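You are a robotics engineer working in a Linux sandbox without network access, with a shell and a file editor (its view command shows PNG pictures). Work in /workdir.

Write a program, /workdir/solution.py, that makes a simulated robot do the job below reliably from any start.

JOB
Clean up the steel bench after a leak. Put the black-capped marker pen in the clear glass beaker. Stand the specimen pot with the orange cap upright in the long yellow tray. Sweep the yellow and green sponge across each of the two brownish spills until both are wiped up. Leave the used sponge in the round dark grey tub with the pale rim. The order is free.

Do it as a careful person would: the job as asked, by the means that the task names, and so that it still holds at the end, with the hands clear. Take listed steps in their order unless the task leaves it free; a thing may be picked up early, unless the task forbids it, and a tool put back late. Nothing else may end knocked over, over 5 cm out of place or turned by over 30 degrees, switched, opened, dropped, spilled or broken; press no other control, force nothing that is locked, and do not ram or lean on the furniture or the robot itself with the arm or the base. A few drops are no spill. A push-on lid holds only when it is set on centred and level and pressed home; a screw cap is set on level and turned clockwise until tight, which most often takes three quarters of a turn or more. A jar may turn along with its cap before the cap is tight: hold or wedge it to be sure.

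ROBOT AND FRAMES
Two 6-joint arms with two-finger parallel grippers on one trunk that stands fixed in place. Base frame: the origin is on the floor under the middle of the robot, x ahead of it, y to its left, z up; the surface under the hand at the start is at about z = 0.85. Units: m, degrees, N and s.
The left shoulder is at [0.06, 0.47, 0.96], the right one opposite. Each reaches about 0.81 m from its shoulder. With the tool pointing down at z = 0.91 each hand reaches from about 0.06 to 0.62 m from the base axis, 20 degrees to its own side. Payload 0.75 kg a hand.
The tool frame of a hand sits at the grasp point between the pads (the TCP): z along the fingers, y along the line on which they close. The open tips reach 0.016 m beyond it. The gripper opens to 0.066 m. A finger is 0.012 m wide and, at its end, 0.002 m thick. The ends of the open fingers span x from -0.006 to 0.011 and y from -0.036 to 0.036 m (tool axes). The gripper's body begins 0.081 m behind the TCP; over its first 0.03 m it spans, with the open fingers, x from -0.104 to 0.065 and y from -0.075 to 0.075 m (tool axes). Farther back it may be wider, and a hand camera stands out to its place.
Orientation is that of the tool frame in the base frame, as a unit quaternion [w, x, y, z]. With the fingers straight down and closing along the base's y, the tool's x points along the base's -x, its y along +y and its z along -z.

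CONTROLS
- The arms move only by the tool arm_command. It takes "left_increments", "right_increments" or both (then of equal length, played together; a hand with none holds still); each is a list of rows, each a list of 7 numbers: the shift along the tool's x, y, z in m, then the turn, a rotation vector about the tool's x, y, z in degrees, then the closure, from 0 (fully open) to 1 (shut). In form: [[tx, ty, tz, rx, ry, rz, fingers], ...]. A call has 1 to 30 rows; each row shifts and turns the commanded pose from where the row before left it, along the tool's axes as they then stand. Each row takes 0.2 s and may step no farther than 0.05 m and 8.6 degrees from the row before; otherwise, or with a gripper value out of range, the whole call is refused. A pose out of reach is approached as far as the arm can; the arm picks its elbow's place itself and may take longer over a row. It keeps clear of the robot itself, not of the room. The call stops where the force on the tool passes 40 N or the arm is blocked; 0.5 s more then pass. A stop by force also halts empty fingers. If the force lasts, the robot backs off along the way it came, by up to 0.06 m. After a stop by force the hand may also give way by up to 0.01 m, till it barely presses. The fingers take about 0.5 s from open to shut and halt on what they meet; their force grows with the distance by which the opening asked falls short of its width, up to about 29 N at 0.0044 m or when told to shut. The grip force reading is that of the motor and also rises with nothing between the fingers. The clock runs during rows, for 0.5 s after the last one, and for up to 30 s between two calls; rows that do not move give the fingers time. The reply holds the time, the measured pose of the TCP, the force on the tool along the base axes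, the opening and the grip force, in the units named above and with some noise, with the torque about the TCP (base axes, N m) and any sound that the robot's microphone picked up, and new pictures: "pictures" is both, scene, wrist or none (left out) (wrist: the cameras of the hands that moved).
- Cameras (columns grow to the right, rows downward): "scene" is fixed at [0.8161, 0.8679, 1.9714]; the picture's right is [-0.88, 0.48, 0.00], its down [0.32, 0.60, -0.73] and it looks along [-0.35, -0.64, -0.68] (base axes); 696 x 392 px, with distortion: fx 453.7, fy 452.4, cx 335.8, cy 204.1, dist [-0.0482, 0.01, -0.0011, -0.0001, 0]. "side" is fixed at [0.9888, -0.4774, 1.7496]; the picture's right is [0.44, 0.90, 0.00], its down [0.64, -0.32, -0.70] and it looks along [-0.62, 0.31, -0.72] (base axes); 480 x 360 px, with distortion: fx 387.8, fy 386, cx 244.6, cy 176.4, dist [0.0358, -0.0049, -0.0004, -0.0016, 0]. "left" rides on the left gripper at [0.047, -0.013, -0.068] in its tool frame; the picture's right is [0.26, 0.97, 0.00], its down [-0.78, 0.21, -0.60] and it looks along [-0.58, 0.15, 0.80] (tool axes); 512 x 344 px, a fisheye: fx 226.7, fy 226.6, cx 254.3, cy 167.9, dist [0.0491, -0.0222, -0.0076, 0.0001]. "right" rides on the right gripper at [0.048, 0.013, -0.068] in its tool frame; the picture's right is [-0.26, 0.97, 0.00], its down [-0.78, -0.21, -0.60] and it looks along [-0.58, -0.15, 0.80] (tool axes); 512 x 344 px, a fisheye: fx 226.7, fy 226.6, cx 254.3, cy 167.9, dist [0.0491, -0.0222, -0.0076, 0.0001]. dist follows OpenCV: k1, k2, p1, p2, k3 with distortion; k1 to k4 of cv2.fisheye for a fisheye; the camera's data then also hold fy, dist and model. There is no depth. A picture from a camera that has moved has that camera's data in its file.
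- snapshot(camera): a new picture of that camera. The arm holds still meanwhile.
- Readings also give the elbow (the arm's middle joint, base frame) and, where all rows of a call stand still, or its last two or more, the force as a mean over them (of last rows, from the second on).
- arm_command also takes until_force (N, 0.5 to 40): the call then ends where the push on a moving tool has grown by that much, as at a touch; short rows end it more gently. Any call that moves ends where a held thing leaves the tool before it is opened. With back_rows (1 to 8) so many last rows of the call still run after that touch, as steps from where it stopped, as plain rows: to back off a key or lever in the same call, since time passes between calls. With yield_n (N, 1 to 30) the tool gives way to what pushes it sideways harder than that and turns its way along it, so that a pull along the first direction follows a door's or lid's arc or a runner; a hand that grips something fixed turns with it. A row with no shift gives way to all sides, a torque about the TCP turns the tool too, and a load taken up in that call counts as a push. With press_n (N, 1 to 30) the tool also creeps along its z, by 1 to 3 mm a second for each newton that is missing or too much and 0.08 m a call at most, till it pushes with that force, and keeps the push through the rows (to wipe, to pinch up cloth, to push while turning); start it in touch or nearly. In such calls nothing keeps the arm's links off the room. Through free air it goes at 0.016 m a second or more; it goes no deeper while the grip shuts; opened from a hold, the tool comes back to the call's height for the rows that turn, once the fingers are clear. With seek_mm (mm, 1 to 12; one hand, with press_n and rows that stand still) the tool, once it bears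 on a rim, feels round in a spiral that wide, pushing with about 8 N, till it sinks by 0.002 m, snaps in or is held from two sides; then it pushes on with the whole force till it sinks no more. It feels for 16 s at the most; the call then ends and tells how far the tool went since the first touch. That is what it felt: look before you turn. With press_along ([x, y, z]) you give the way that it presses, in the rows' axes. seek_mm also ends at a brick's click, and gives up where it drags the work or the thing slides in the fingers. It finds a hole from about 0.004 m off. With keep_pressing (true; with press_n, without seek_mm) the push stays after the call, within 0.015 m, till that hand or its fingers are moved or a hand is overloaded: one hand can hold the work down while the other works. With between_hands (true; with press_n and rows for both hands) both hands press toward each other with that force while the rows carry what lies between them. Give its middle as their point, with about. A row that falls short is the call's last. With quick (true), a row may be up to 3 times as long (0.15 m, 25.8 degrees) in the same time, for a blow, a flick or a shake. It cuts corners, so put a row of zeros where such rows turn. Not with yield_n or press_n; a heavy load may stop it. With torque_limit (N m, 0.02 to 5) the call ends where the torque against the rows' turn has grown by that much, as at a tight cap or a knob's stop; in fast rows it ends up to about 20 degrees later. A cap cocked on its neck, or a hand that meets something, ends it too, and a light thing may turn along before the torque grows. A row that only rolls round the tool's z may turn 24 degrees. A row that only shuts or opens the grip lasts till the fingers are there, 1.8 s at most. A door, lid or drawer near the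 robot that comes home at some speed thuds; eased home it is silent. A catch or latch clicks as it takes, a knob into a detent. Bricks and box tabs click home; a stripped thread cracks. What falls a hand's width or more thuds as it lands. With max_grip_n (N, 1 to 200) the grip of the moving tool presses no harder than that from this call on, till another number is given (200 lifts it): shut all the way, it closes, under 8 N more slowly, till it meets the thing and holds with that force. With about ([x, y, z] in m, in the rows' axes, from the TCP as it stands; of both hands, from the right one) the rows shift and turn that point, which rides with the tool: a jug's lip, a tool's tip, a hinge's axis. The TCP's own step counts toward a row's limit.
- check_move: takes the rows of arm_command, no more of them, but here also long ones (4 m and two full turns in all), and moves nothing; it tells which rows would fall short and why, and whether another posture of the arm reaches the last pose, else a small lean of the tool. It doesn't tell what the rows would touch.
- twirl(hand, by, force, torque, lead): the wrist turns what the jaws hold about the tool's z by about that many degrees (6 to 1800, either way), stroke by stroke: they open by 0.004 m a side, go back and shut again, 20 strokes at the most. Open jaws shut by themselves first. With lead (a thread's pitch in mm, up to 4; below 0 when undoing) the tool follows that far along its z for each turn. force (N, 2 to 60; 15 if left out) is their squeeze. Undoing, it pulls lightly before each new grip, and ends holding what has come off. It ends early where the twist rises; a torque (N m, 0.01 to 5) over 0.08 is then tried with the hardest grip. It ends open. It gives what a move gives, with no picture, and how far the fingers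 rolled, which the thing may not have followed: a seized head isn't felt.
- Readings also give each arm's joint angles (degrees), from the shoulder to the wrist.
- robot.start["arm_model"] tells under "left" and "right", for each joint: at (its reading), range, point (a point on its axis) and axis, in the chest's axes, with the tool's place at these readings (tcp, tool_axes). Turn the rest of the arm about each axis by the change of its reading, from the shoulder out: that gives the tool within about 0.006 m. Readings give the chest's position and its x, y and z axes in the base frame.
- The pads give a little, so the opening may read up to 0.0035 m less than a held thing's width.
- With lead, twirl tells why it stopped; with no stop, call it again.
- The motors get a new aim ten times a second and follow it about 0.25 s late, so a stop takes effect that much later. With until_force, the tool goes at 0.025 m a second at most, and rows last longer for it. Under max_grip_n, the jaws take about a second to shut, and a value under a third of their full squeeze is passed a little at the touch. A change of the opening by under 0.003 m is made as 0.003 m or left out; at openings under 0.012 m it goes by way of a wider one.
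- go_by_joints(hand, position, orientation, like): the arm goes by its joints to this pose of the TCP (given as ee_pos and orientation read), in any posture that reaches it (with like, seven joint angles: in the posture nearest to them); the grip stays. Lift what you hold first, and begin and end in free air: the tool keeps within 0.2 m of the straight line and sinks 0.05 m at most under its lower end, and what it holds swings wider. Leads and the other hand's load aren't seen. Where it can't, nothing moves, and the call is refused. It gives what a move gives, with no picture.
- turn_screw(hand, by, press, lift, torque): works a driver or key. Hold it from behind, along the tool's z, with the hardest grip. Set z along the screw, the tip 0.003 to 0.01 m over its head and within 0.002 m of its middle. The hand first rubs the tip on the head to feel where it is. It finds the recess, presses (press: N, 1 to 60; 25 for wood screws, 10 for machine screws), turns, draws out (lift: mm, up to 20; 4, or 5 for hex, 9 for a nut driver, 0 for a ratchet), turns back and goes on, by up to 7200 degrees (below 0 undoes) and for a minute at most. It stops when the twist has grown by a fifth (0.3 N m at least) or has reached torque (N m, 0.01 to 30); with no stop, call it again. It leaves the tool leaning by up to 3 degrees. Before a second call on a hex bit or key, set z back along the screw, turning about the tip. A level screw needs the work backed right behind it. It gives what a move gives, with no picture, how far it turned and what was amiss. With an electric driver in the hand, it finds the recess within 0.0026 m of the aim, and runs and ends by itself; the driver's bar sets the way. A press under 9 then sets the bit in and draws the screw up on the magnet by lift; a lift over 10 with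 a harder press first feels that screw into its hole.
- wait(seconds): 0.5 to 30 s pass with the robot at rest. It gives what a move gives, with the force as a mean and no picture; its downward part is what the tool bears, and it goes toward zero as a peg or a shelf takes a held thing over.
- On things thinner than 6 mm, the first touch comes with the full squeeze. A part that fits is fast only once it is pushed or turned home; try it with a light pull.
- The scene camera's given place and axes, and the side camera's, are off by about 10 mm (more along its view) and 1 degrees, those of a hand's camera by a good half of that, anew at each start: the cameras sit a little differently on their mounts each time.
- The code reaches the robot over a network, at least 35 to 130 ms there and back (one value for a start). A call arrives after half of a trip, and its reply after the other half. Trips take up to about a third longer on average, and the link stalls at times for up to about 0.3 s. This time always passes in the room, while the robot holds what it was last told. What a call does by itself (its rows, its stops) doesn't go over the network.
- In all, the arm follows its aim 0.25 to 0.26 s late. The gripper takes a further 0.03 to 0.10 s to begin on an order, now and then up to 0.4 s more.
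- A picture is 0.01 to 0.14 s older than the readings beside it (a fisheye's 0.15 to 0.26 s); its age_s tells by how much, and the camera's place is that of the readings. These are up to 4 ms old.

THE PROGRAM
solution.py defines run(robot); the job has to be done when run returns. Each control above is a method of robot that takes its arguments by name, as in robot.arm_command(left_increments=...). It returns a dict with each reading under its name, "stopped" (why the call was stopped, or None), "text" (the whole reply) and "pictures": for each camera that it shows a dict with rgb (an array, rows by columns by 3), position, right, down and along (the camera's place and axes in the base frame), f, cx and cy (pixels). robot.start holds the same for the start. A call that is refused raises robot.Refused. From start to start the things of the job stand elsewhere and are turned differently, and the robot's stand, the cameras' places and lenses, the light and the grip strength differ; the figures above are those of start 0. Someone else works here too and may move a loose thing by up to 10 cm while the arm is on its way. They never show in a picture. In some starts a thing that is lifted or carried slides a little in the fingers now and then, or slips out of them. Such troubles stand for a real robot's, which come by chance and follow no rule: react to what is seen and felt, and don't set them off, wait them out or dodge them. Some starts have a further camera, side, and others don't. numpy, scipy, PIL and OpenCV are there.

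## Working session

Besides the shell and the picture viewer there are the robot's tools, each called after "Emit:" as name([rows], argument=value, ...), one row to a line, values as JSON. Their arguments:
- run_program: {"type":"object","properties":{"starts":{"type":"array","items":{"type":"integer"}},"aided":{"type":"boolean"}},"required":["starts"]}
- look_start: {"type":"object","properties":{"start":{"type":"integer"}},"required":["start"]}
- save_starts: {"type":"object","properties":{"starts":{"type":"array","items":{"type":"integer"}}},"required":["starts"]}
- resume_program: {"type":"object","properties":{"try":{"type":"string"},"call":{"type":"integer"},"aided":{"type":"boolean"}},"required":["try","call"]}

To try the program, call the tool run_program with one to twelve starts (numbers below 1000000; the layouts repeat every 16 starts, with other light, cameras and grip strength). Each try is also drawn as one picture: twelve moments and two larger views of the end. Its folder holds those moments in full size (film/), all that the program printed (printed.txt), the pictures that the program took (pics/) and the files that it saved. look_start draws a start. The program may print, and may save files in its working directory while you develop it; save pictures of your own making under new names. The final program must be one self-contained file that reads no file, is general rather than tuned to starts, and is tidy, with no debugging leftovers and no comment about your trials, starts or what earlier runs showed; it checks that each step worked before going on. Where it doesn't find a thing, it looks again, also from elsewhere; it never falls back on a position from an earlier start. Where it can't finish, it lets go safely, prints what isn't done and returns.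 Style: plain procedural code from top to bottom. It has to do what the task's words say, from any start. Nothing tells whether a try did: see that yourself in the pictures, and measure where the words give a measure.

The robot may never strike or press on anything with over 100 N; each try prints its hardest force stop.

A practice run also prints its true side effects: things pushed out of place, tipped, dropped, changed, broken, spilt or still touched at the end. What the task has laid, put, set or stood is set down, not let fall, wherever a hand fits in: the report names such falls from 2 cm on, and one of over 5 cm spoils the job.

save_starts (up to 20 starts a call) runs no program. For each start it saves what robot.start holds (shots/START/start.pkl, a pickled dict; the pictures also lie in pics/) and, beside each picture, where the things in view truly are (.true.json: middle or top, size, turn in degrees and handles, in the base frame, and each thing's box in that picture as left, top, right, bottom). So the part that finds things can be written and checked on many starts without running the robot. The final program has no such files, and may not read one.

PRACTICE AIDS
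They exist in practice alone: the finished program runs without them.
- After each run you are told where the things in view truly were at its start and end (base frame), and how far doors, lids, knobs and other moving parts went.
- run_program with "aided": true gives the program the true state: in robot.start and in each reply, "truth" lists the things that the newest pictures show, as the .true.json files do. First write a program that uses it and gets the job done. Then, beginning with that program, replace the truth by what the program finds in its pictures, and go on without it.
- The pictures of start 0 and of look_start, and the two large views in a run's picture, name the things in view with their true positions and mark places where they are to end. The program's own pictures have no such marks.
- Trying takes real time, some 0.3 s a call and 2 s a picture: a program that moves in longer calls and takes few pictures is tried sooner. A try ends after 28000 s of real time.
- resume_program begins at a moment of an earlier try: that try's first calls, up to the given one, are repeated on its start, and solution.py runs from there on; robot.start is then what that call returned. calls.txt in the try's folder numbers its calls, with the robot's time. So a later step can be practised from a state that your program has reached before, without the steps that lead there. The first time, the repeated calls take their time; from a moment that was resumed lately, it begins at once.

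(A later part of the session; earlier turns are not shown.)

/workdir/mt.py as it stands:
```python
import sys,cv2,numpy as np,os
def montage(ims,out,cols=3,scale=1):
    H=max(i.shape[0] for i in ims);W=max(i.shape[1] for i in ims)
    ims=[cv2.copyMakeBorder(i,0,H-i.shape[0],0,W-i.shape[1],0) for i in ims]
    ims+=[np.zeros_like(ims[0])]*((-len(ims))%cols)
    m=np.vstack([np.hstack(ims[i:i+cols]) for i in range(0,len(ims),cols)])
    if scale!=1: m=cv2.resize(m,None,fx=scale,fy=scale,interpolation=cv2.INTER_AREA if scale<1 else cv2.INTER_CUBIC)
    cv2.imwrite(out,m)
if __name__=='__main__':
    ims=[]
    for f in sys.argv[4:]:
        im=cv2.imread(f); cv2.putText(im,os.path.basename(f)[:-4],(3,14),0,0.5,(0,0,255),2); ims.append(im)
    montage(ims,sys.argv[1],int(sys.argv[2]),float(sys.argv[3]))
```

View /workdir/v/a.png

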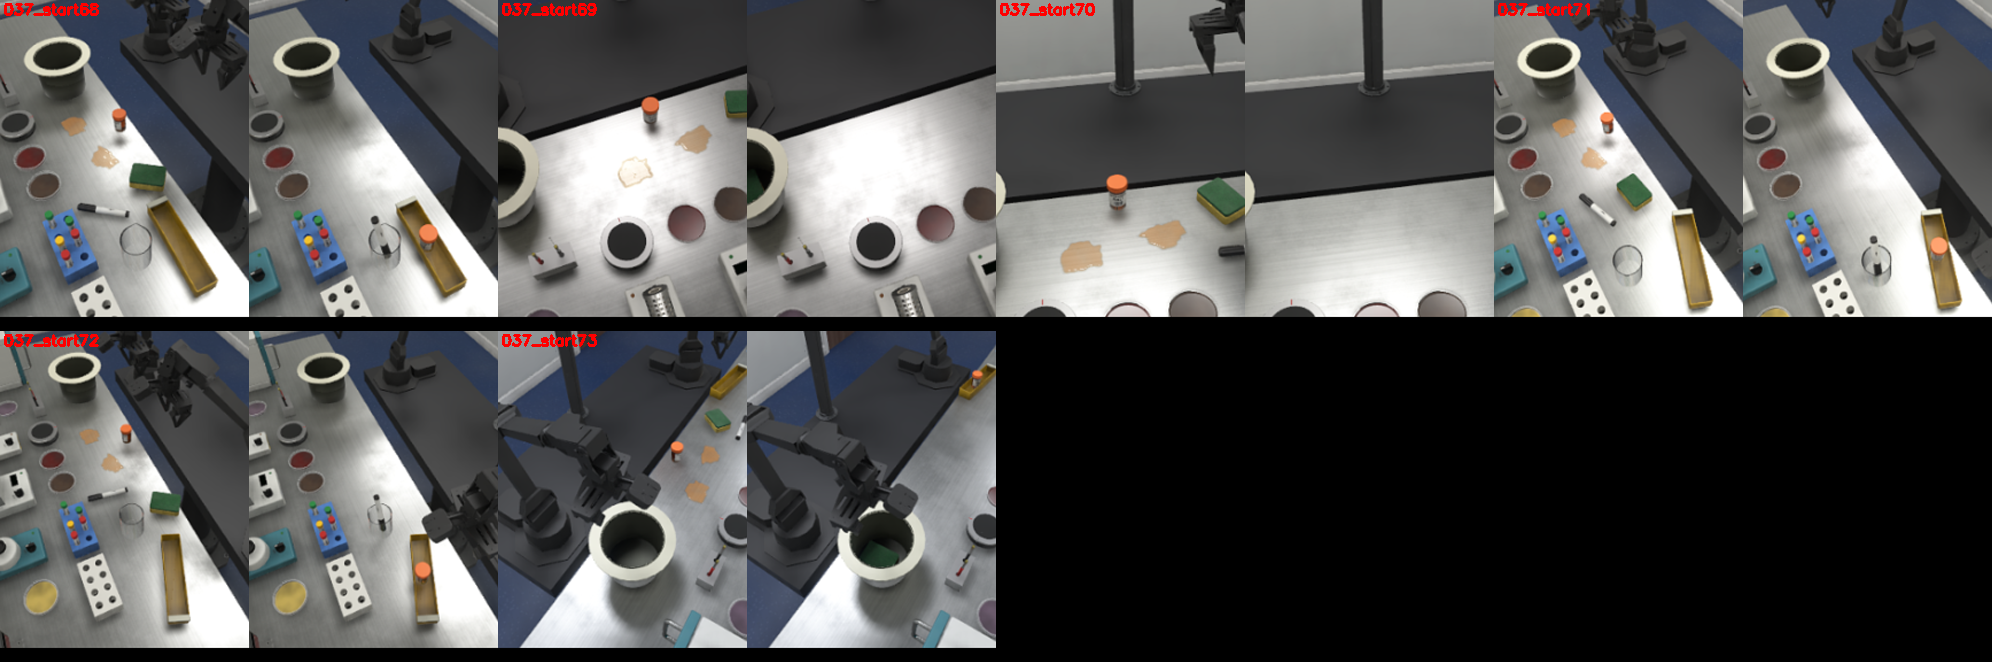

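View /workdir/runs/037_start70/film.png

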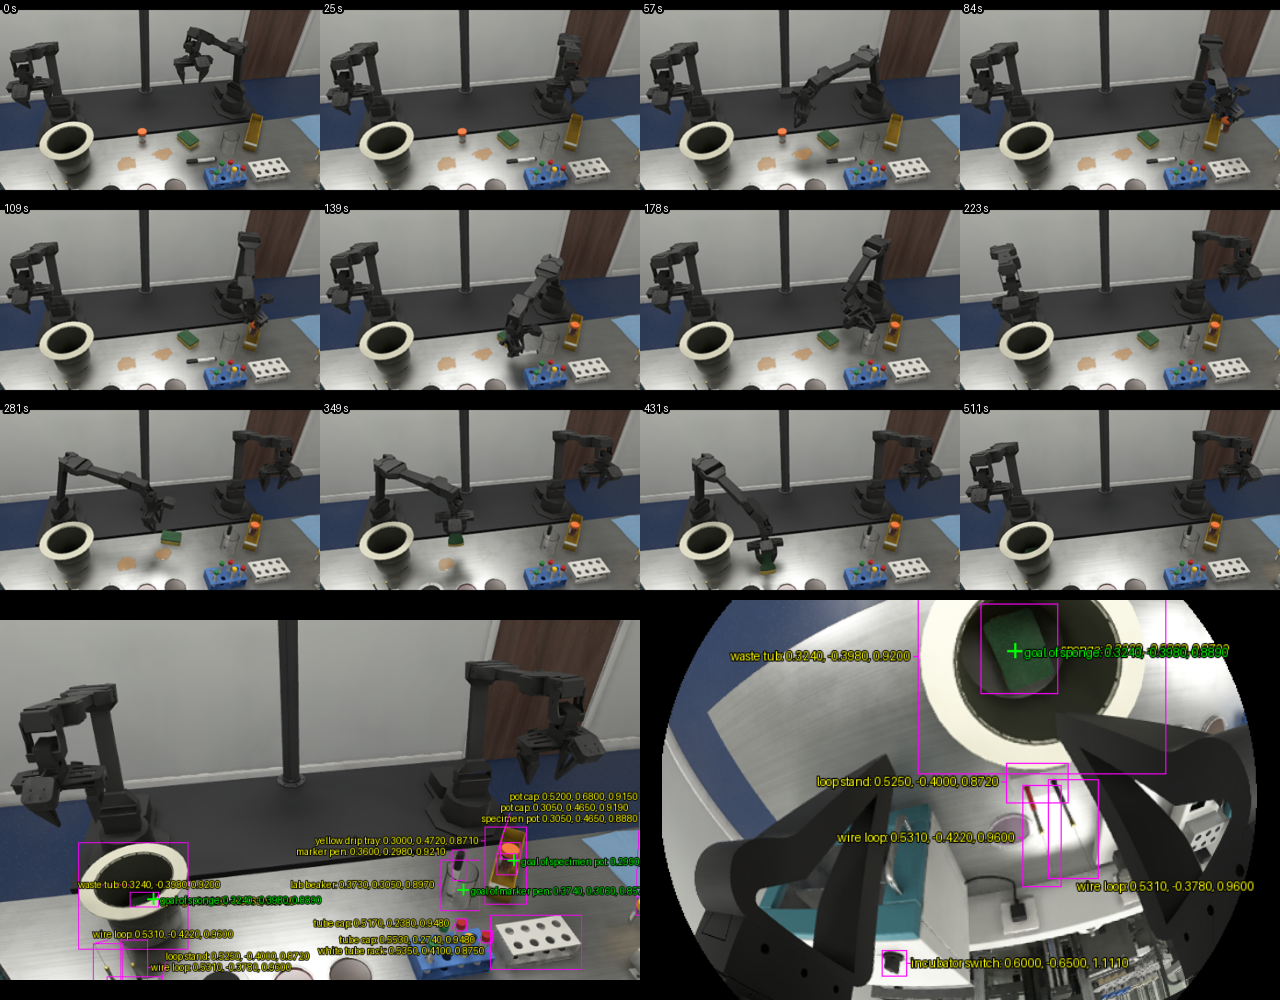

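Emit:
run_program(starts=[74,75,76,77,78,79])

```text
start 74: the program ran to its end; ended at 443 s after 352 calls; force stops 0; side effects: none; picture: runs/038_start74/film.png
truly, at the start (base frame, m): marker pen middle [0.458, 0.051, 0.859], turned -179.0 degrees; lab beaker middle [0.286, 0.232, 0.897], turned -60.0 degrees; specimen pot middle [0.255, -0.13, 0.884], turned 90.0 degrees; drip tray top [0.31, 0.363, 0.854], turned 16.0 degrees; sponge middle [0.31, 0.125, 0.866]; waste tub middle [0.333, -0.574, 0.92], turned 56.0 degrees; pot cap middle [0.255, -0.13, 0.915], turned 90.0 degrees; yellow drip tray middle [0.308, 0.363, 0.871], turned 16.0 degrees; pot cap middle [0.52, 0.63, 0.915], turned -85.0 degrees; petri dish lid middle [0.54, -0.15, 0.861], turned -90.0 degrees; turntable disc middle [0.54, -0.29, 0.877], turned to 0.0 degrees (shut 0.0, open 360.0); white tube rack middle [0.535, 0.36, 0.875], turned -90.0 degrees; specimen pot middle [0.52, 0.63, 0.884], turned -85.0 degrees; blood agar dish middle [0.54, -0.15, 0.857], turned -90.0 degrees; wire loop middle [0.532, -0.428, 0.96], turned 90.0 degrees; plate turntable middle [0.54, -0.29, 0.86], turned -90.0 degrees
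truly, at the end (base frame, m): marker pen middle [0.301, 0.233, 0.921], turned 5.0 degrees; lab beaker middle [0.287, 0.232, 0.897], turned -60.0 degrees; specimen pot middle [0.318, 0.367, 0.888], turned 41.0 degrees; drip tray top [0.31, 0.363, 0.854], turned 16.0 degrees; sponge middle [0.328, -0.579, 0.87]; waste tub middle [0.333, -0.574, 0.92], turned 56.0 degrees; pot cap middle [0.318, 0.367, 0.919], turned 41.0 degrees; wire loop middle [0.532, -0.472, 0.96], turned 90.0 degrees; wire loop middle [0.532, -0.428, 0.96], turned 90.0 degrees; yellow drip tray middle [0.308, 0.363, 0.871], turned 16.0 degrees; loop stand middle [0.525, -0.45, 0.872], turned -90.0 degrees; pot cap middle [0.52, 0.63, 0.915], turned -85.0 degrees; white tube rack middle [0.535, 0.36, 0.875], turned -90.0 degrees; incubator switch middle [0.6, -0.7, 1.111], turned to 0.0 degrees (shut 0.0, open 90.0); specimen pot middle [0.52, 0.63, 0.884], turned -85.0 degrees; tube cap middle [0.553, 0.224, 0.948], turned -88.0 degrees
truly, parts that move: turntable disc turns from 0 (shut) to 360 (open) degrees: 0 at the start, 0 to 0 on the way, 0 at the end; incubator switch turns from 0 (shut) to 90 (open) degrees: 0 at the start, 0 to 0 on the way, 0 at the end; block heater switch turns from 0 (shut) to 90 (open) degrees: 0 at the start, 0 to 0 on the way, 0 at the end; steriliser switch turns from 0 (shut) to 90 (open) degrees: 0 at the start, 0 to 0 on the way, 0 at the end; incubator door turns from 0 (shut) to 110 (open) degrees: 0 at the start, 0 to 0 on the way, 0 at the end
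Trouble: the sponge has been moved

start 75: the program ran to its end; ended at 361 s after 265 calls; force stops 0; side effects: none; picture: runs/038_start75/film.png
truly, at the start (base frame, m): marker pen middle [0.38, 0.13, 0.859], turned -88.0 degrees; lab beaker middle [0.384, 0.421, 0.897], turned -174.0 degrees; specimen pot middle [0.255, -0.08, 0.884], turned 90.0 degrees; drip tray top [0.286, 0.41, 0.854], turned 88.0 degrees; sponge middle [0.242, 0.053, 0.866]; waste tub middle [0.336, -0.535, 0.92], turned 47.0 degrees; wire loop middle [0.531, -0.422, 0.96], turned 90.0 degrees; wire loop middle [0.531, -0.378, 0.96], turned 90.0 degrees; pot cap middle [0.255, -0.08, 0.915], turned 90.0 degrees; incubator switch middle [0.6, -0.65, 1.111], turned to 0.0 degrees (shut 0.0, open 90.0); tube cap middle [0.517, 0.202, 0.948], turned -99.0 degrees; tube cap middle [0.517, 0.238, 0.948], turned -110.0 degrees; loop stand middle [0.525, -0.4, 0.872], turned -90.0 degrees; tube cap middle [0.553, 0.166, 0.948], turned -66.0 degrees; sample tube middle [0.517, 0.202, 0.903], turned -99.0 degrees; tube cap middle [0.553, 0.238, 0.948], turned -77.0 degrees
truly, at the end (base frame, m): marker pen middle [0.385, 0.406, 0.92], turned 95.0 degrees; lab beaker middle [0.384, 0.421, 0.897], turned -174.0 degrees; specimen pot middle [0.288, 0.404, 0.888], turned -145.0 degrees; drip tray top [0.286, 0.41, 0.854], turned 88.0 degrees; sponge middle [0.34, -0.525, 0.87]; waste tub middle [0.339, -0.531, 0.92], turned 48.0 degrees; pot cap middle [0.288, 0.404, 0.919], turned -145.0 degrees; yellow drip tray middle [0.286, 0.408, 0.871], turned 88.0 degrees; wire loop middle [0.531, -0.422, 0.96], turned 90.0 degrees; wire loop middle [0.531, -0.378,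 0.96], turned 90.0 degrees; incubator switch middle [0.6, -0.65, 1.111], turned to 0.0 degrees (shut 0.0, open 90.0); white tube rack middle [0.535, 0.41, 0.875], turned -90.0 degrees; loop stand middle [0.525, -0.4, 0.872], turned -90.0 degrees; tube cap middle [0.553, 0.274, 0.948], turned -88.0 degrees; tube cap middle [0.517, 0.238, 0.948], turned -110.0 degrees; pot cap middle [0.52, 0.68, 0.915], turned -85.0 degrees
truly, parts that move: incubator switch turns from 0 (shut) to 90 (open) degrees: 0 at the start, 0 to 0 on the way, 0 at the end; turntable disc turns from 0 (shut) to 360 (open) degrees: 0 at the start, 0 to 0 on the way, 0 at the end; steriliser switch turns from 0 (shut) to 90 (open) degrees: 0 at the start, 0 to 0 on the way, 0 at the end; incubator door turns from 0 (shut) to 110 (open) degrees: 0 at the start, 0 to 0 on the way, 0 at the end

start 76: the program ran to its end; ended at 1012 s after 740 calls; force stops 0; side effects: none; picture: runs/038_start76/film.png
truly, at the start (base frame, m): marker pen middle [0.394, 0.204, 0.859], turned 90.0 degrees; lab beaker middle [0.475, 0.27, 0.897], turned 55.0 degrees; specimen pot middle [0.305, -0.03, 0.884], turned 90.0 degrees; drip tray top [0.353, 0.534, 0.854], turned -74.0 degrees; sponge middle [0.314, 0.276, 0.866]; waste tub middle [0.383, -0.422, 0.92], turned 24.0 degrees; pot cap middle [0.305, -0.03, 0.915], turned 90.0 degrees; tube cap middle [0.567, 0.252, 0.948], turned -99.0 degrees; wire loop middle [0.581, -0.372, 0.96], turned 90.0 degrees; tube cap middle [0.567, 0.288, 0.948], turned -110.0 degrees; incubator switch middle [0.65, -0.6, 1.111], turned to 0.0 degrees (shut 0.0, open 90.0); wire loop middle [0.581, -0.328, 0.96], turned 90.0 degrees; tube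 cap middle [0.603, 0.216, 0.948], turned -66.0 degrees; sample tube middle [0.567, 0.252, 0.903], turned -99.0 degrees; tube cap middle [0.603, 0.288, 0.948], turned -77.0 degrees; sample tube middle [0.567, 0.288, 0.903], turned -110.0 degrees
truly, at the end (base frame, m): marker pen middle [0.488, 0.274, 0.919], turned -149.0 degrees; lab beaker middle [0.475, 0.269, 0.897], turned 55.0 degrees; specimen pot middle [0.352, 0.539, 0.888], turned -36.0 degrees; drip tray top [0.353, 0.534, 0.854], turned -74.0 degrees; sponge middle [0.377, -0.421, 0.87]; waste tub middle [0.383, -0.422, 0.92], turned 24.0 degrees; pot cap middle [0.352, 0.539, 0.919], turned -36.0 degrees; yellow drip tray middle [0.353, 0.535, 0.871], turned -74.0 degrees; wire loop middle [0.581, -0.372, 0.96], turned 90.0 degrees; wire loop middle [0.581, -0.328, 0.96], turned 90.0 degrees; incubator switch middle [0.65, -0.6, 1.111], turned to 0.0 degrees (shut 0.0, open 90.0); tube cap middle [0.567, 0.288, 0.948], turned -110.0 degrees; tube cap middle [0.603, 0.324, 0.948], turned -88.0 degrees; white tube rack middle [0.585, 0.46, 0.875], turned -90.0 degrees; tube cap middle [0.567, 0.252, 0.948], turned -99.0 degrees; incubator door middle [0.592, -0.696, 0.981], turned to 0.0 degrees (shut 0.0, open 110.0)
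truly, parts that move: incubator switch turns from 0 (shut) to 90 (open) degrees: 0 at the start, 0 to 0 on the way, 0 at the end; turntable disc turns from 0 (shut) to 360 (open) degrees: 0 at the start, 0 to 0 on the way, 0 at the end; incubator door turns from 0 (shut) to 110 (open) degrees: 0 at the start, 0 to 0 on the way, 0 at the end; steriliser switch turns from 0 (shut) to 90 (open) degrees: 0 at the start, 0 to 0 on the way, 0 at the end
Trouble: the pen is not where it was
Trouble: the pen slipped out of the fingers
Trouble: the pen slipped out of the fingers
Trouble: the beaker is not where it was
Trouble: the beaker is not where it was
Trouble: the beaker is not where it was
Trouble: the pen is not where it was
Trouble: the pen is not where it was
Trouble: the pen is not where it was
Trouble: the beaker is not where it was

start 77: the program ran to its end; ended at 431 s after 344 calls; force stops 0; side effects: none; picture: runs/038_start77/film.png
truly, at the start (base frame, m): marker pen middle [0.523, 0.294, 0.859], turned 35.0 degrees; lab beaker middle [0.51, 0.425, 0.897], turned -166.0 degrees; specimen pot middle [0.355, 0.02, 0.884], turned 90.0 degrees; drip tray top [0.405, 0.492, 0.854], turned -94.0 degrees; sponge middle [0.363, 0.286, 0.866]; waste tub middle [0.408, -0.331, 0.92], turned 75.0 degrees; pot cap middle [0.355, 0.02, 0.915], turned 90.0 degrees; tube cap middle [0.617, 0.302, 0.948], turned -99.0 degrees; tube cap middle [0.617, 0.338, 0.948], turned -110.0 degrees; yellow drip tray middle [0.405, 0.493, 0.871], turned -94.0 degrees; incubator switch middle [0.7, -0.55, 1.111], turned to 0.0 degrees (shut 0.0, open 90.0); tube cap middle [0.653, 0.266, 0.948], turned -66.0 degrees; sample tube middle [0.617,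 0.302, 0.903], turned -99.0 degrees; tube cap middle [0.653, 0.338, 0.948], turned -77.0 degrees; sample tube middle [0.617, 0.338, 0.903], turned -110.0 degrees; wire loop middle [0.631, -0.322, 0.96], turned 90.0 degrees
truly, at the end (base frame, m): marker pen middle [0.513, 0.41, 0.92], turned 93.0 degrees; lab beaker middle [0.511, 0.425, 0.897], turned -166.0 degrees; specimen pot middle [0.408, 0.48, 0.888], turned 111.0 degrees; drip tray top [0.405, 0.492, 0.854], turned -94.0 degrees; sponge middle [0.445, -0.32, 0.87]; waste tub middle [0.451, -0.32, 0.92], turned 74.0 degrees; pot cap middle [0.408, 0.48, 0.919], turned 111.0 degrees; yellow drip tray middle [0.405, 0.494, 0.871], turned -94.0 degrees; tube cap middle [0.617, 0.338, 0.948], turned -110.0 degrees; incubator switch middle [0.7, -0.55, 1.111], turned to 0.0 degrees (shut 0.0, open 90.0); tube cap middle [0.617, 0.302, 0.948], turned -99.0 degrees; wire loop middle [0.631, -0.322, 0.96], turned 90.0 degrees; tube cap middle [0.653, 0.374, 0.948], turned -88.0 degrees; incubator door middle [0.642, -0.646, 0.981], turned to 0.0 degrees (shut 0.0, open 110.0); sample tube middle [0.617, 0.338, 0.903], turned -110.0 degrees; tube cap middle [0.653, 0.338, 0.948], turned -77.0 degrees
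truly, parts that move: incubator switch turns from 0 (shut) to 90 (open) degrees: 0 at the start, 0 to 0 on the way, 0 at the end; turntable disc turns from 0 (shut) to 360 (open) degrees: 0 at the start, 0 to 0 on the way, 0 at the end; incubator door turns from 0 (shut) to 110 (open) degrees: 0 at the start, 0 to 0 on the way, 0 at the end; steriliser switch turns from 0 (shut) to 90 (open) degrees: 0 at the start, 0 to 0 on the way, 0 at the end
Trouble: the tub is not where it was

start 78: the program ran to its end; ended at 437 s after 349 calls; force stops 0; side effects: none; picture: runs/038_start78/film.png
truly, at the start (base frame, m): marker pen middle [0.413, 0.129, 0.859], turned -68.0 degrees; lab beaker middle [0.431, 0.424, 0.897], turned 66.0 degrees; specimen pot middle [0.255, -0.08, 0.884], turned 90.0 degrees; drip tray top [0.282, 0.395, 0.854], turned 76.0 degrees; sponge middle [0.266, 0.125, 0.866]; waste tub middle [0.331, -0.529, 0.92], turned 133.0 degrees; pot cap middle [0.255, -0.08, 0.915], turned 90.0 degrees; tube cap middle [0.517, 0.202, 0.948], turned -99.0 degrees; tube cap middle [0.517, 0.238, 0.948], turned -110.0 degrees; tube cap middle [0.553, 0.166, 0.948], turned -66.0 degrees; sample tube middle [0.517, 0.202, 0.903], turned -99.0 degrees; tube cap middle [0.553, 0.238, 0.948], turned -77.0 degrees; sample tube middle [0.517, 0.238, 0.903], turned -110.0 degrees; tube cap middle [0.553, 0.274, 0.948], turned -88.0 degrees; sample tube middle [0.553, 0.166, 0.903], turned -66.0 degrees; petri dish lid middle [0.54, -0.1, 0.861], turned -90.0 degrees
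truly, at the end (base frame, m): marker pen middle [0.434, 0.435, 0.921], turned 72.0 degrees; lab beaker middle [0.432, 0.425, 0.897], turned 66.0 degrees; specimen pot middle [0.308, 0.42, 0.888], turned -97.0 degrees; drip tray top [0.294, 0.41, 0.854], turned 59.0 degrees; sponge middle [0.328, -0.52, 0.87]; waste tub middle [0.333, -0.526, 0.92], turned 134.0 degrees; pot cap middle [0.308, 0.42, 0.919], turned -97.0 degrees; yellow drip tray middle [0.293, 0.409, 0.871], turned 59.0 degrees; wire loop middle [0.531, -0.422, 0.96], turned 90.0 degrees; wire loop middle [0.531, -0.378, 0.96], turned 90.0 degrees; incubator switch middle [0.6, -0.65, 1.111], turned to 0.0 degrees (shut 0.0, open 90.0); white tube rack middle [0.535, 0.41, 0.875], turned -90.0 degrees; loop stand middle [0.525, -0.4, 0.872], turned -90.0 degrees; tube cap middle [0.553, 0.274, 0.948], turned -88.0 degrees; tube cap middle [0.517, 0.238, 0.948], turned -110.0 degrees; pot cap middle [0.52, 0.68, 0.915], turned -85.0 degrees
truly, parts that move: turntable disc turns from 0 (shut) to 360 (open) degrees: 0 at the start, 0 to 0 on the way, 0 at the end; incubator switch turns from 0 (shut) to 90 (open) degrees: 0 at the start, 0 to 0 on the way, 0 at the end; block heater switch turns from 0 (shut) to 90 (open) degrees: 0 at the start, 0 to 0 on the way, 0 at the end; steriliser switch turns from 0 (shut) to 90 (open) degrees: 0 at the start, 0 to 0 on the way, 0 at the end; incubator door turns from 0 (shut) to 110 (open) degrees: 0 at the start, 0 to 0 on the way, 0 at the end
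Trouble: the pen slipped out of the fingers

start 79: the program ran to its end; ended at 903 s after 591 calls; force stops 0; side effects: none; picture: runs/038_start79/film.png
truly, at the start (base frame, m): marker pen middle [0.425, 0.1, 0.859], turned -91.0 degrees; lab beaker middle [0.385, 0.254, 0.897], turned 36.0 degrees; specimen pot middle [0.255, -0.08, 0.884], turned 90.0 degrees; drip tray top [0.328, 0.411, 0.854], turned 18.0 degrees; sponge middle [0.325, 0.156, 0.866]; waste tub middle [0.333, -0.477, 0.92], turned -27.0 degrees; pot cap middle [0.255, -0.08, 0.915], turned 90.0 degrees; tube cap middle [0.517, 0.202, 0.948], turned -99.0 degrees; tube cap middle [0.517, 0.238, 0.948], turned -110.0 degrees; tube cap middle [0.553, 0.166, 0.948], turned -66.0 degrees; tube cap middle [0.553, 0.238, 0.948], turned -77.0 degrees; tube cap middle [0.553, 0.274, 0.948], turned -88.0 degrees; sample tube middle [0.517, 0.202, 0.903], turned -99.0 degrees; sample tube middle [0.517, 0.238, 0.903], turned -110.0 degrees; sample tube middle [0.553, 0.166, 0.903], turned -66.0 degrees; sample tube middle [0.553, 0.238, 0.903], turned -77.0 degrees
truly, at the end (base frame, m): marker pen middle [0.451, 0.16, 0.859], turned -89.0 degrees; lab beaker middle [0.385, 0.254, 0.897], turned 36.0 degrees; specimen pot middle [0.335, 0.412, 0.888], turned -134.0 degrees; drip tray top [0.328, 0.411, 0.854], turned 18.0 degrees; sponge middle [0.359, -0.484, 0.87]; waste tub middle [0.347, -0.473, 0.92], turned -18.0 degrees; pot cap middle [0.335, 0.412, 0.919], turned -134.0 degrees; yellow drip tray middle [0.327, 0.41, 0.871], turned 18.0 degrees; wire loop middle [0.531, -0.422, 0.96], turned 90.0 degrees; wire loop middle [0.531, -0.378, 0.96], turned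 90.0 degrees; incubator switch middle [0.6, -0.65, 1.111], turned to 0.0 degrees (shut 0.0, open 90.0); loop stand middle [0.525, -0.4, 0.872], turned -90.0 degrees; white tube rack middle [0.535, 0.41, 0.875], turned -90.0 degrees; tube cap middle [0.553, 0.274, 0.948], turned -88.0 degrees; tube cap middle [0.517, 0.238, 0.948], turned -110.0 degrees; pot cap middle [0.52, 0.68, 0.915], turned -85.0 degrees
truly, parts that move: turntable disc turns from 0 (shut) to 360 (open) degrees: 0 at the start, 0 to 0 on the way, 0 at the end; incubator switch turns from 0 (shut) to 90 (open) degrees: 0 at the start, 0 to 0 on the way, 0 at the end; block heater switch turns from 0 (shut) to 90 (open) degrees: 0 at the start, 0 to 0 on the way, 0 at the end; steriliser switch turns from 0 (shut) to 90 (open) degrees: 0 at the start, 0 to 0 on the way, 0 at the end; incubator door turns from 0 (shut) to 110 (open) degrees: 0 at the start, 0 to 0 on the way, 0 at the end
Trouble: the pen has been moved
Trouble: the pen has been moved
Trouble: no way to take the pen
Trouble: no way to take the pen
Trouble: no way to take the pen
Trouble: no way to take the pen
Trouble: no way to take the pen
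Trouble: no way to take the pen
Trouble: no way to take the pen
Trouble: no way to take the pen
Trouble: no way to take the pen
Trouble: no way to take the pen
Not done: putting the pen in the beaker
```

View /workdir/runs/038_start79/film.png

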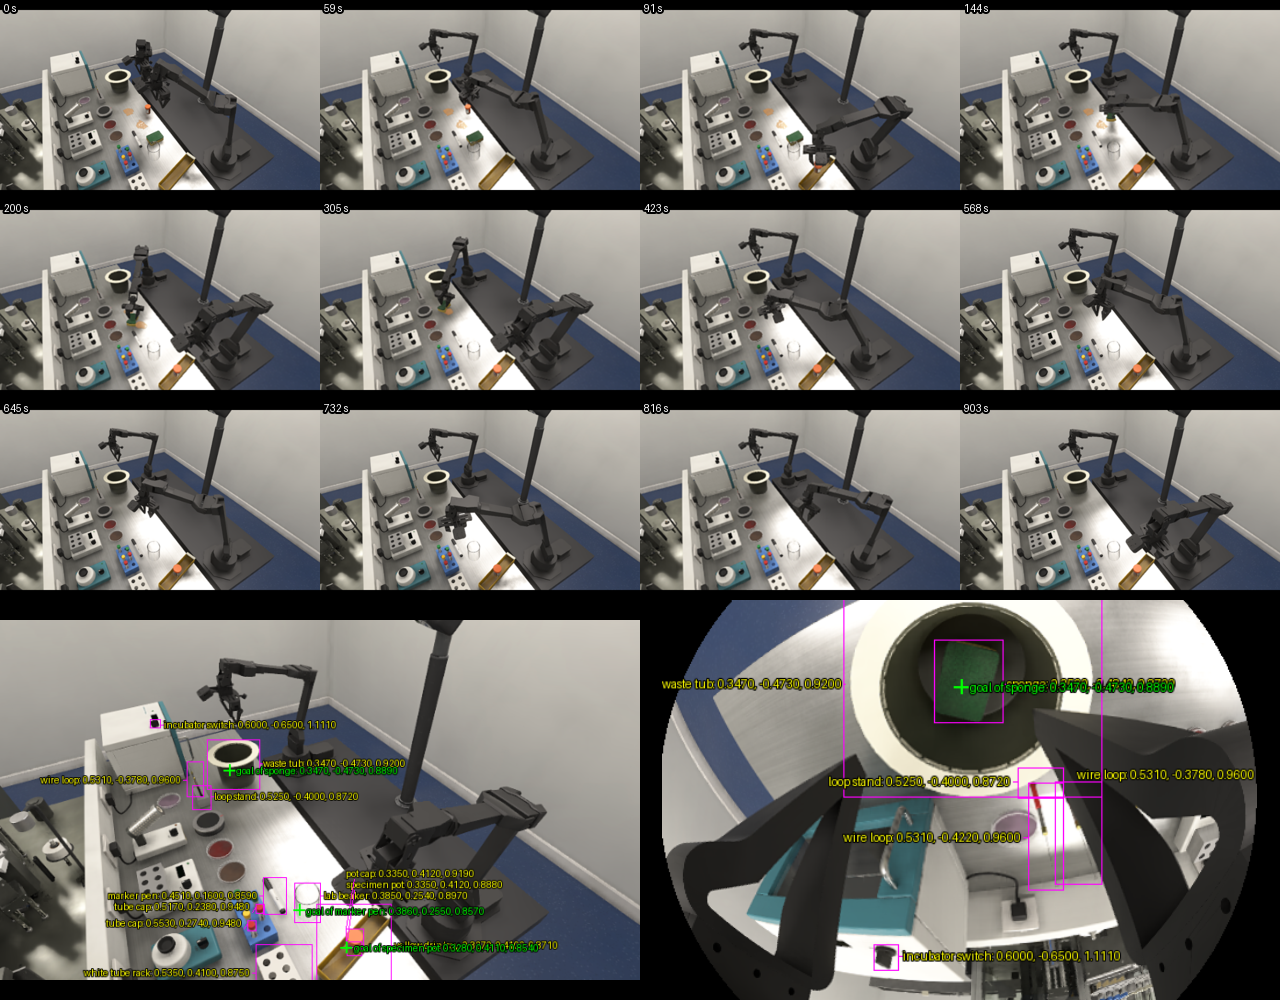

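View /workdir/runs/038_start76/film.png

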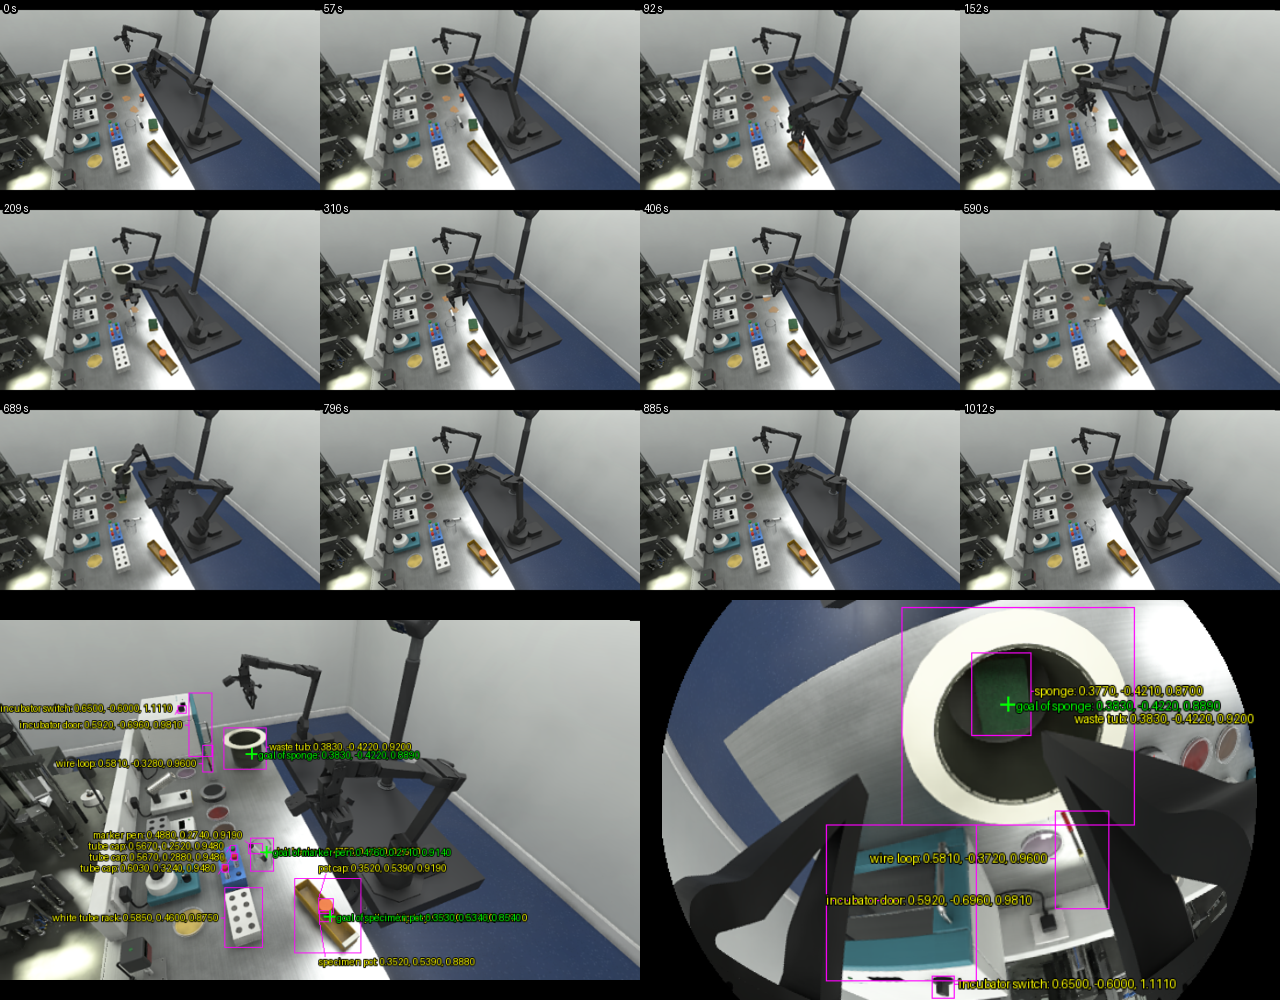

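```bash
cd /workdir; cat debug.py; ls runs/038_start79/pics | head -20; ls runs/038_start79/pics | wc -l; head -20 runs/038_start79/calls.txt | cut -c1-200; cat pv.py
```

```text
import pickle, time, traceback, copy
np.set_printoptions(linewidth=200, suppress=True, precision=4)
_log = open('log.txt', 'w'); _pics = []; _T = {}
def _p(*a):
    print('%6.1f' % rig['reply']['time_s'], *a, file=_log, flush=True)
def _r(x): return np.round(np.asarray(x, float), 4).tolist()
def _wrap(name, before=None, after=None):
    f = globals()[name]
    def g(*a, **k):
        if before: before(*a, **k)
        t = time.process_time(); r = f(*a, **k)
        if after: after(r, time.process_time() - t, *a, **k)
        return r
    g.__name__ = name; globals()[name] = g
def _pose(p): return '%s hl %s' % (_r(p[0]), np.round(heading_and_lean(p[1])).tolist())
def _thing(t): return t and '%s yaw %.0f sup %.2f view %.2f' % (_r(t['centre']), t['yaw'], t.get('support', 0), t.get('in_view', 0))
_snap = snapshot
def snapshot(camera):
    rig['reply'] = rig['robot'].wait(seconds=0.5)
    r = rig['robot'].snapshot(camera=camera)
    for t in r.get('truth', []): _T[t['name']] = t
    raw = r['pictures'][camera]
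    _pics.append(dict(camera=camera, raw={k: v for k, v in raw.items() if k != 'rgb'}, png=cv2.imencode('.png', raw['rgb'])[1], reply={k: v for k, v in rig['reply'].items() if k != 'pictures'},
                      world=copy.deepcopy(world), arms={h: copy.deepcopy({k: v for k, v in rig[h].items() if k != 'view'}) for h in HANDS}, truth=dict(_T)))
    _p('  pic', len(_pics) - 1, camera)
    return read_picture(raw)
_wrap('agree', after=lambda r, t, n, pics: _p('agree', n, _thing(world.get(n)), '%.1fs' % t))
_wrap('find_spills', after=lambda r, t, pics: _p('spills', [(_r(s['points'].mean(0)), len(s['points']) * 4) for s in r]))
_wrap('refresh', after=lambda r, t, pic, target: _p('  update', target, _thing(r), 'tcp', pic['hand'] and _pose(tcp(pic['hand']))))
_wrap('go', before=lambda h, p: _p('go', h, _pose(p)))
_wrap('route', after=lambda r, t, *a: (r[1] < 0.012 or t > 2) and _p('  route room %.3f n %d %.1fs' % (r[1], len(r[0]), t)))
_wrap('go_to_best', after=lambda r, t, h, o: _p('  chose', r, 'cost %.1f' % min(x[0] for x in o)))
_wrap('lower', after=lambda r, t, h, p: _p('  lower', r, 'at', _r(tcp(h)[0]), 'goal', _r(p[0]), 'F', rig['reply'][h + '_contact_force']))
_wrap('command', after=lambda r, t, h, rows, **k: r and _p('  STOP', h, r, 'w', opening(h), rig['reply'][h + '_grasp_force']))
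_wrap('set_fingers', after=lambda r, t, h, *a: _p('  fingers', h, a, opening(h), rig['reply'][h + '_grasp_force']))
_wrap('measure_load', after=lambda r, t, h, pic: _p('  load', _r(rig[h]['held']['centre']), _r(rig[h]['held']['axes'][:, 0]), 'w', opening(h), rig['reply'][h + '_grasp_force']))
_wrap('pick', before=lambda h, n, o: _p('PICK', h, n, _thing(world[n]), '%.1f' % o[0][0]))
_wrap('put_on_bench', before=lambda h, s: _p('PUT', h, len(s), _thing(min(s, key=lambda x: x[0])[1]) if s else None))
_wrap('wipe', before=lambda h, s: _p('WIPE', h, _r(s.mean(0)), len(s) * 4))
_wrap('remains', after=lambda r, t, h, s: _p('  remains', len(r) and (_r(r.mean(0)), len(r) * 4)))
_wrap('find_again', before=lambda n: _p('FIND', n))
_wrap('back_off', before=lambda: _p('TROUBLE', traceback.format_exc().strip().splitlines()[-1]))
_wrap('attempt', before=lambda d, s, *a: _p('STEP', s.__name__), after=lambda r, t, d, s, *a: _p('END', s.__name__, r, 'cpu %.0f real %.0f' % (t, time.time() - _t0)))
_t0 = time.time()
_wrap('confirmed', after=lambda r, t, n, test: _p('  confirmed', n, r))
_wrap('sponge_clings', after=lambda r, t, h: _p('  clings', r))
_run = run
def run(robot):
    try: _run(robot)
    finally: pickle.dump(_pics, open('pics.pkl', 'wb'))
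def lower(hand, pose, _lower=lower):
    lags = []; mv = globals()['move']
    def spy(h, poses, pressing=False):
        mv(h, poses, pressing); lags.append(round(1000 * (tcp(h)[0][2] - poses[-1][0][2]), 1))
    globals()['move'] = spy
    try: return _lower(hand, pose)
    finally: globals()['move'] = mv; _p('  lags', [float(x) for x in lags])
_wrap('shove', before=lambda n: _p('SHOVE', n, _thing(world[n])))
000_left.json
000_left.png
000_right.json
000_right.png
000_scene.json
000_scene.png
000_side.json
000_side.png
005_right.json
005_right.png
008_right.json
008_right.png
012_right.json
012_right.png
017_left.json
017_left.png
020_left.json
020_left.png
024_left.json
024_left.png
276
1 3.2 s arm_command
2 5.8 s arm_command
3 6.8 s wait
4 6.9 s snapshot
5 9.1 s arm_command
6 10.2 s wait
7 10.2 s snapshot
8 11.7 s arm_command
9 12.8 s wait
10 12.9 s snapshot
11 16.1 s arm_command
12 19.9 s arm_command
13 20.9 s wait
14 21.0 s snapshot
15 22.6 s arm_command
16 23.6 s wait
17 23.7 s snapshot
18 25.4 s arm_command
19 26.4 s wait
20 26.5 s snapshot
"""pv.py RUN idx... : show logged pictures with masks and the world as the program had it"""
import pickle,glob,sys,copy,numpy as np,cv2
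import lib as S
from mt import montage
from ev import draw
np.set_printoptions(linewidth=200,suppress=True,precision=4)
_c={}
def rec(run):
    f=sorted(glob.glob('runs/%s*/pics.pkl'%run),key=len)[0]
    if f not in _c: _c[f]=pickle.load(open(f,'rb'))
    return _c[f]
def get(run,i,mounts=None):
    R=rec(run); r=R[i]
    S.world.clear(); S.world.update(copy.deepcopy(r['world']))
    S.rig['reply']=r['reply']; S.rig.setdefault('handled',set())
    for n in S.SURE:
        if n in S.world: S.world[n].setdefault('form',n)
    for h in S.HANDS: S.rig[h]=copy.deepcopy(r['arms'][h]); S.rig[h]['mount']=R[-1]['arms'][h]['mount']
    for h in S.HANDS:
        if S.rig[h]['held']: S.rig[h]['held'].setdefault('form',S.rig[h]['held']['name'])
    p=S.read_picture(dict(r['raw'],rgb=cv2.imdecode(r['png'],1)))
    if r['camera'] in S.HANDS: S.attach_to_hand(p,r['camera'])
    p['tag']='%s %d %s t%.0f'%(run,i%len(R),r['camera'],r['reply']['time_s']); p['truth']=r['truth']
    return p
if __name__=='__main__':
    ims=[];run=None;scale=1;cols=3;plain=False
    for a in sys.argv[1:]:
        if a.startswith('x'): scale=float(a[1:]); continue
        if a.startswith('c'): cols=int(a[1:]); continue
        if a=='plain': plain=True; continue
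        if '_' in a: run=a; continue
        p=get(run,int(a))
        fits=[(n,dict(centre=w['centre'],axes=S.turn(2,w['yaw']),support=0)) for n,w in S.world.items() if n in S.SURE and not w.get('away')]
        if plain: fits=[]; p['hidden']=p['hidden']&False
        ims.append(draw(p,[f for f in fits if (np.abs(S.project(p,f[1]['centre'])-[256,172])<[330,260]).all()],scale))
    montage(ims,'v/a.png',min(cols,len(ims)),1)
```

```bash
cd /workdir && cat > raw.py <<'P'
"""raw.py RUN from to [step] [cols] [scale]: the program's pictures between two times"""
import sys,glob,cv2,numpy as np,os
run,a,b=sys.argv[1],float(sys.argv[2]),float(sys.argv[3])
step=int(sys.argv[4]) if len(sys.argv)>4 else 1
cols=int(sys.argv[5]) if len(sys.argv)>5 else 6
sc=float(sys.argv[6]) if len(sys.argv)>6 else 0.62
T={int(l.split()[0]):float(l.split()[1]) for l in open('runs/%s/calls.txt'%run)}
ims=[]
for f in sorted(glob.glob('runs/%s/pics/*.png'%run)):
    n=int(os.path.basename(f).split('_')[0]); t=T.get(n,0)
    if a<=t<=b and ('left' in f or 'right' in f):
        im=cv2.resize(cv2.imread(f),None,fx=sc,fy=sc,interpolation=cv2.INTER_AREA)
        cv2.putText(im,'%d t%.0f'%(n,t),(3,14),0,0.5,(0,0,255),2); ims.append(im)
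ims=ims[::step]
while len(ims)%cols: ims.append(ims[0]*0)
cv2.imwrite('v/a.png',np.vstack([np.hstack(ims[i:i+cols]) for i in range(0,len(ims),cols)]))
print(len(ims))
P
python3 raw.py 038_start76 110 345
```

```text
30
```

View /workdir/v/a.png

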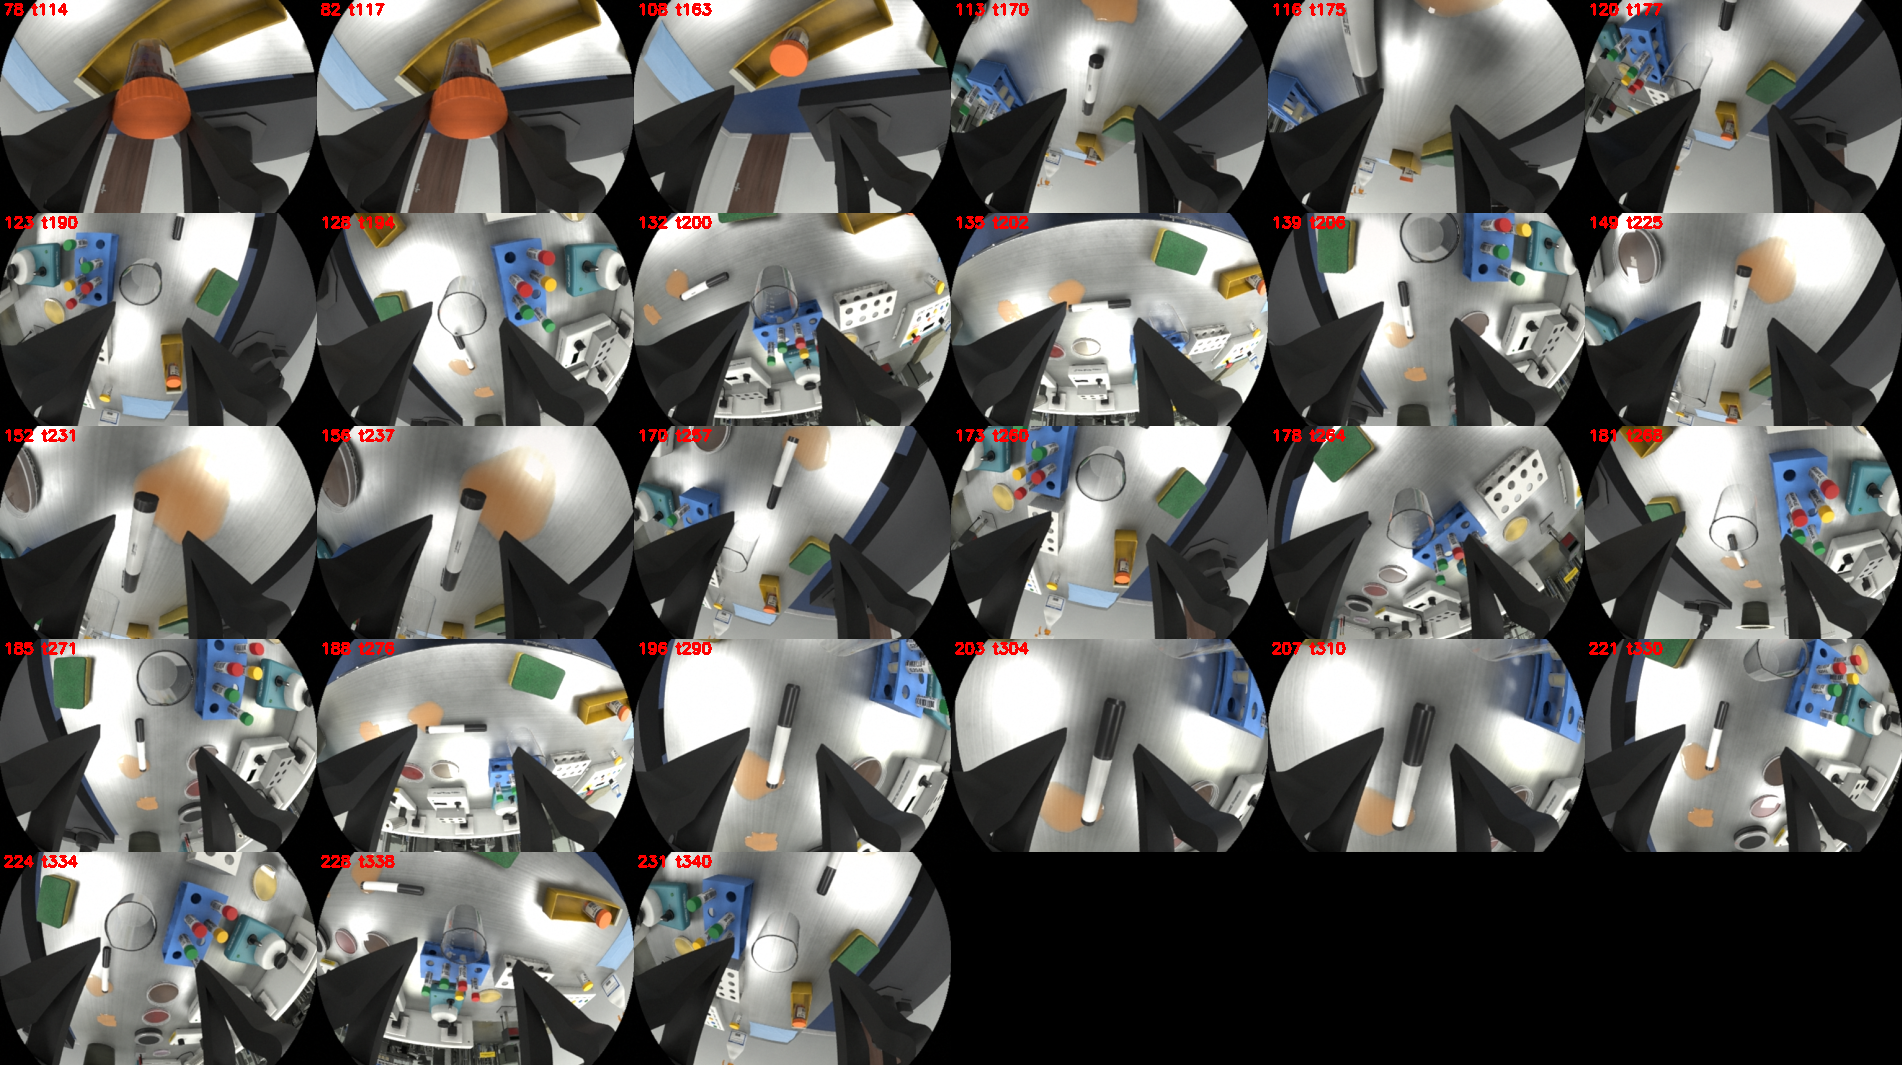

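```bash
cd /workdir && python3 raw.py 038_start76 345 520
```

```text
24
```

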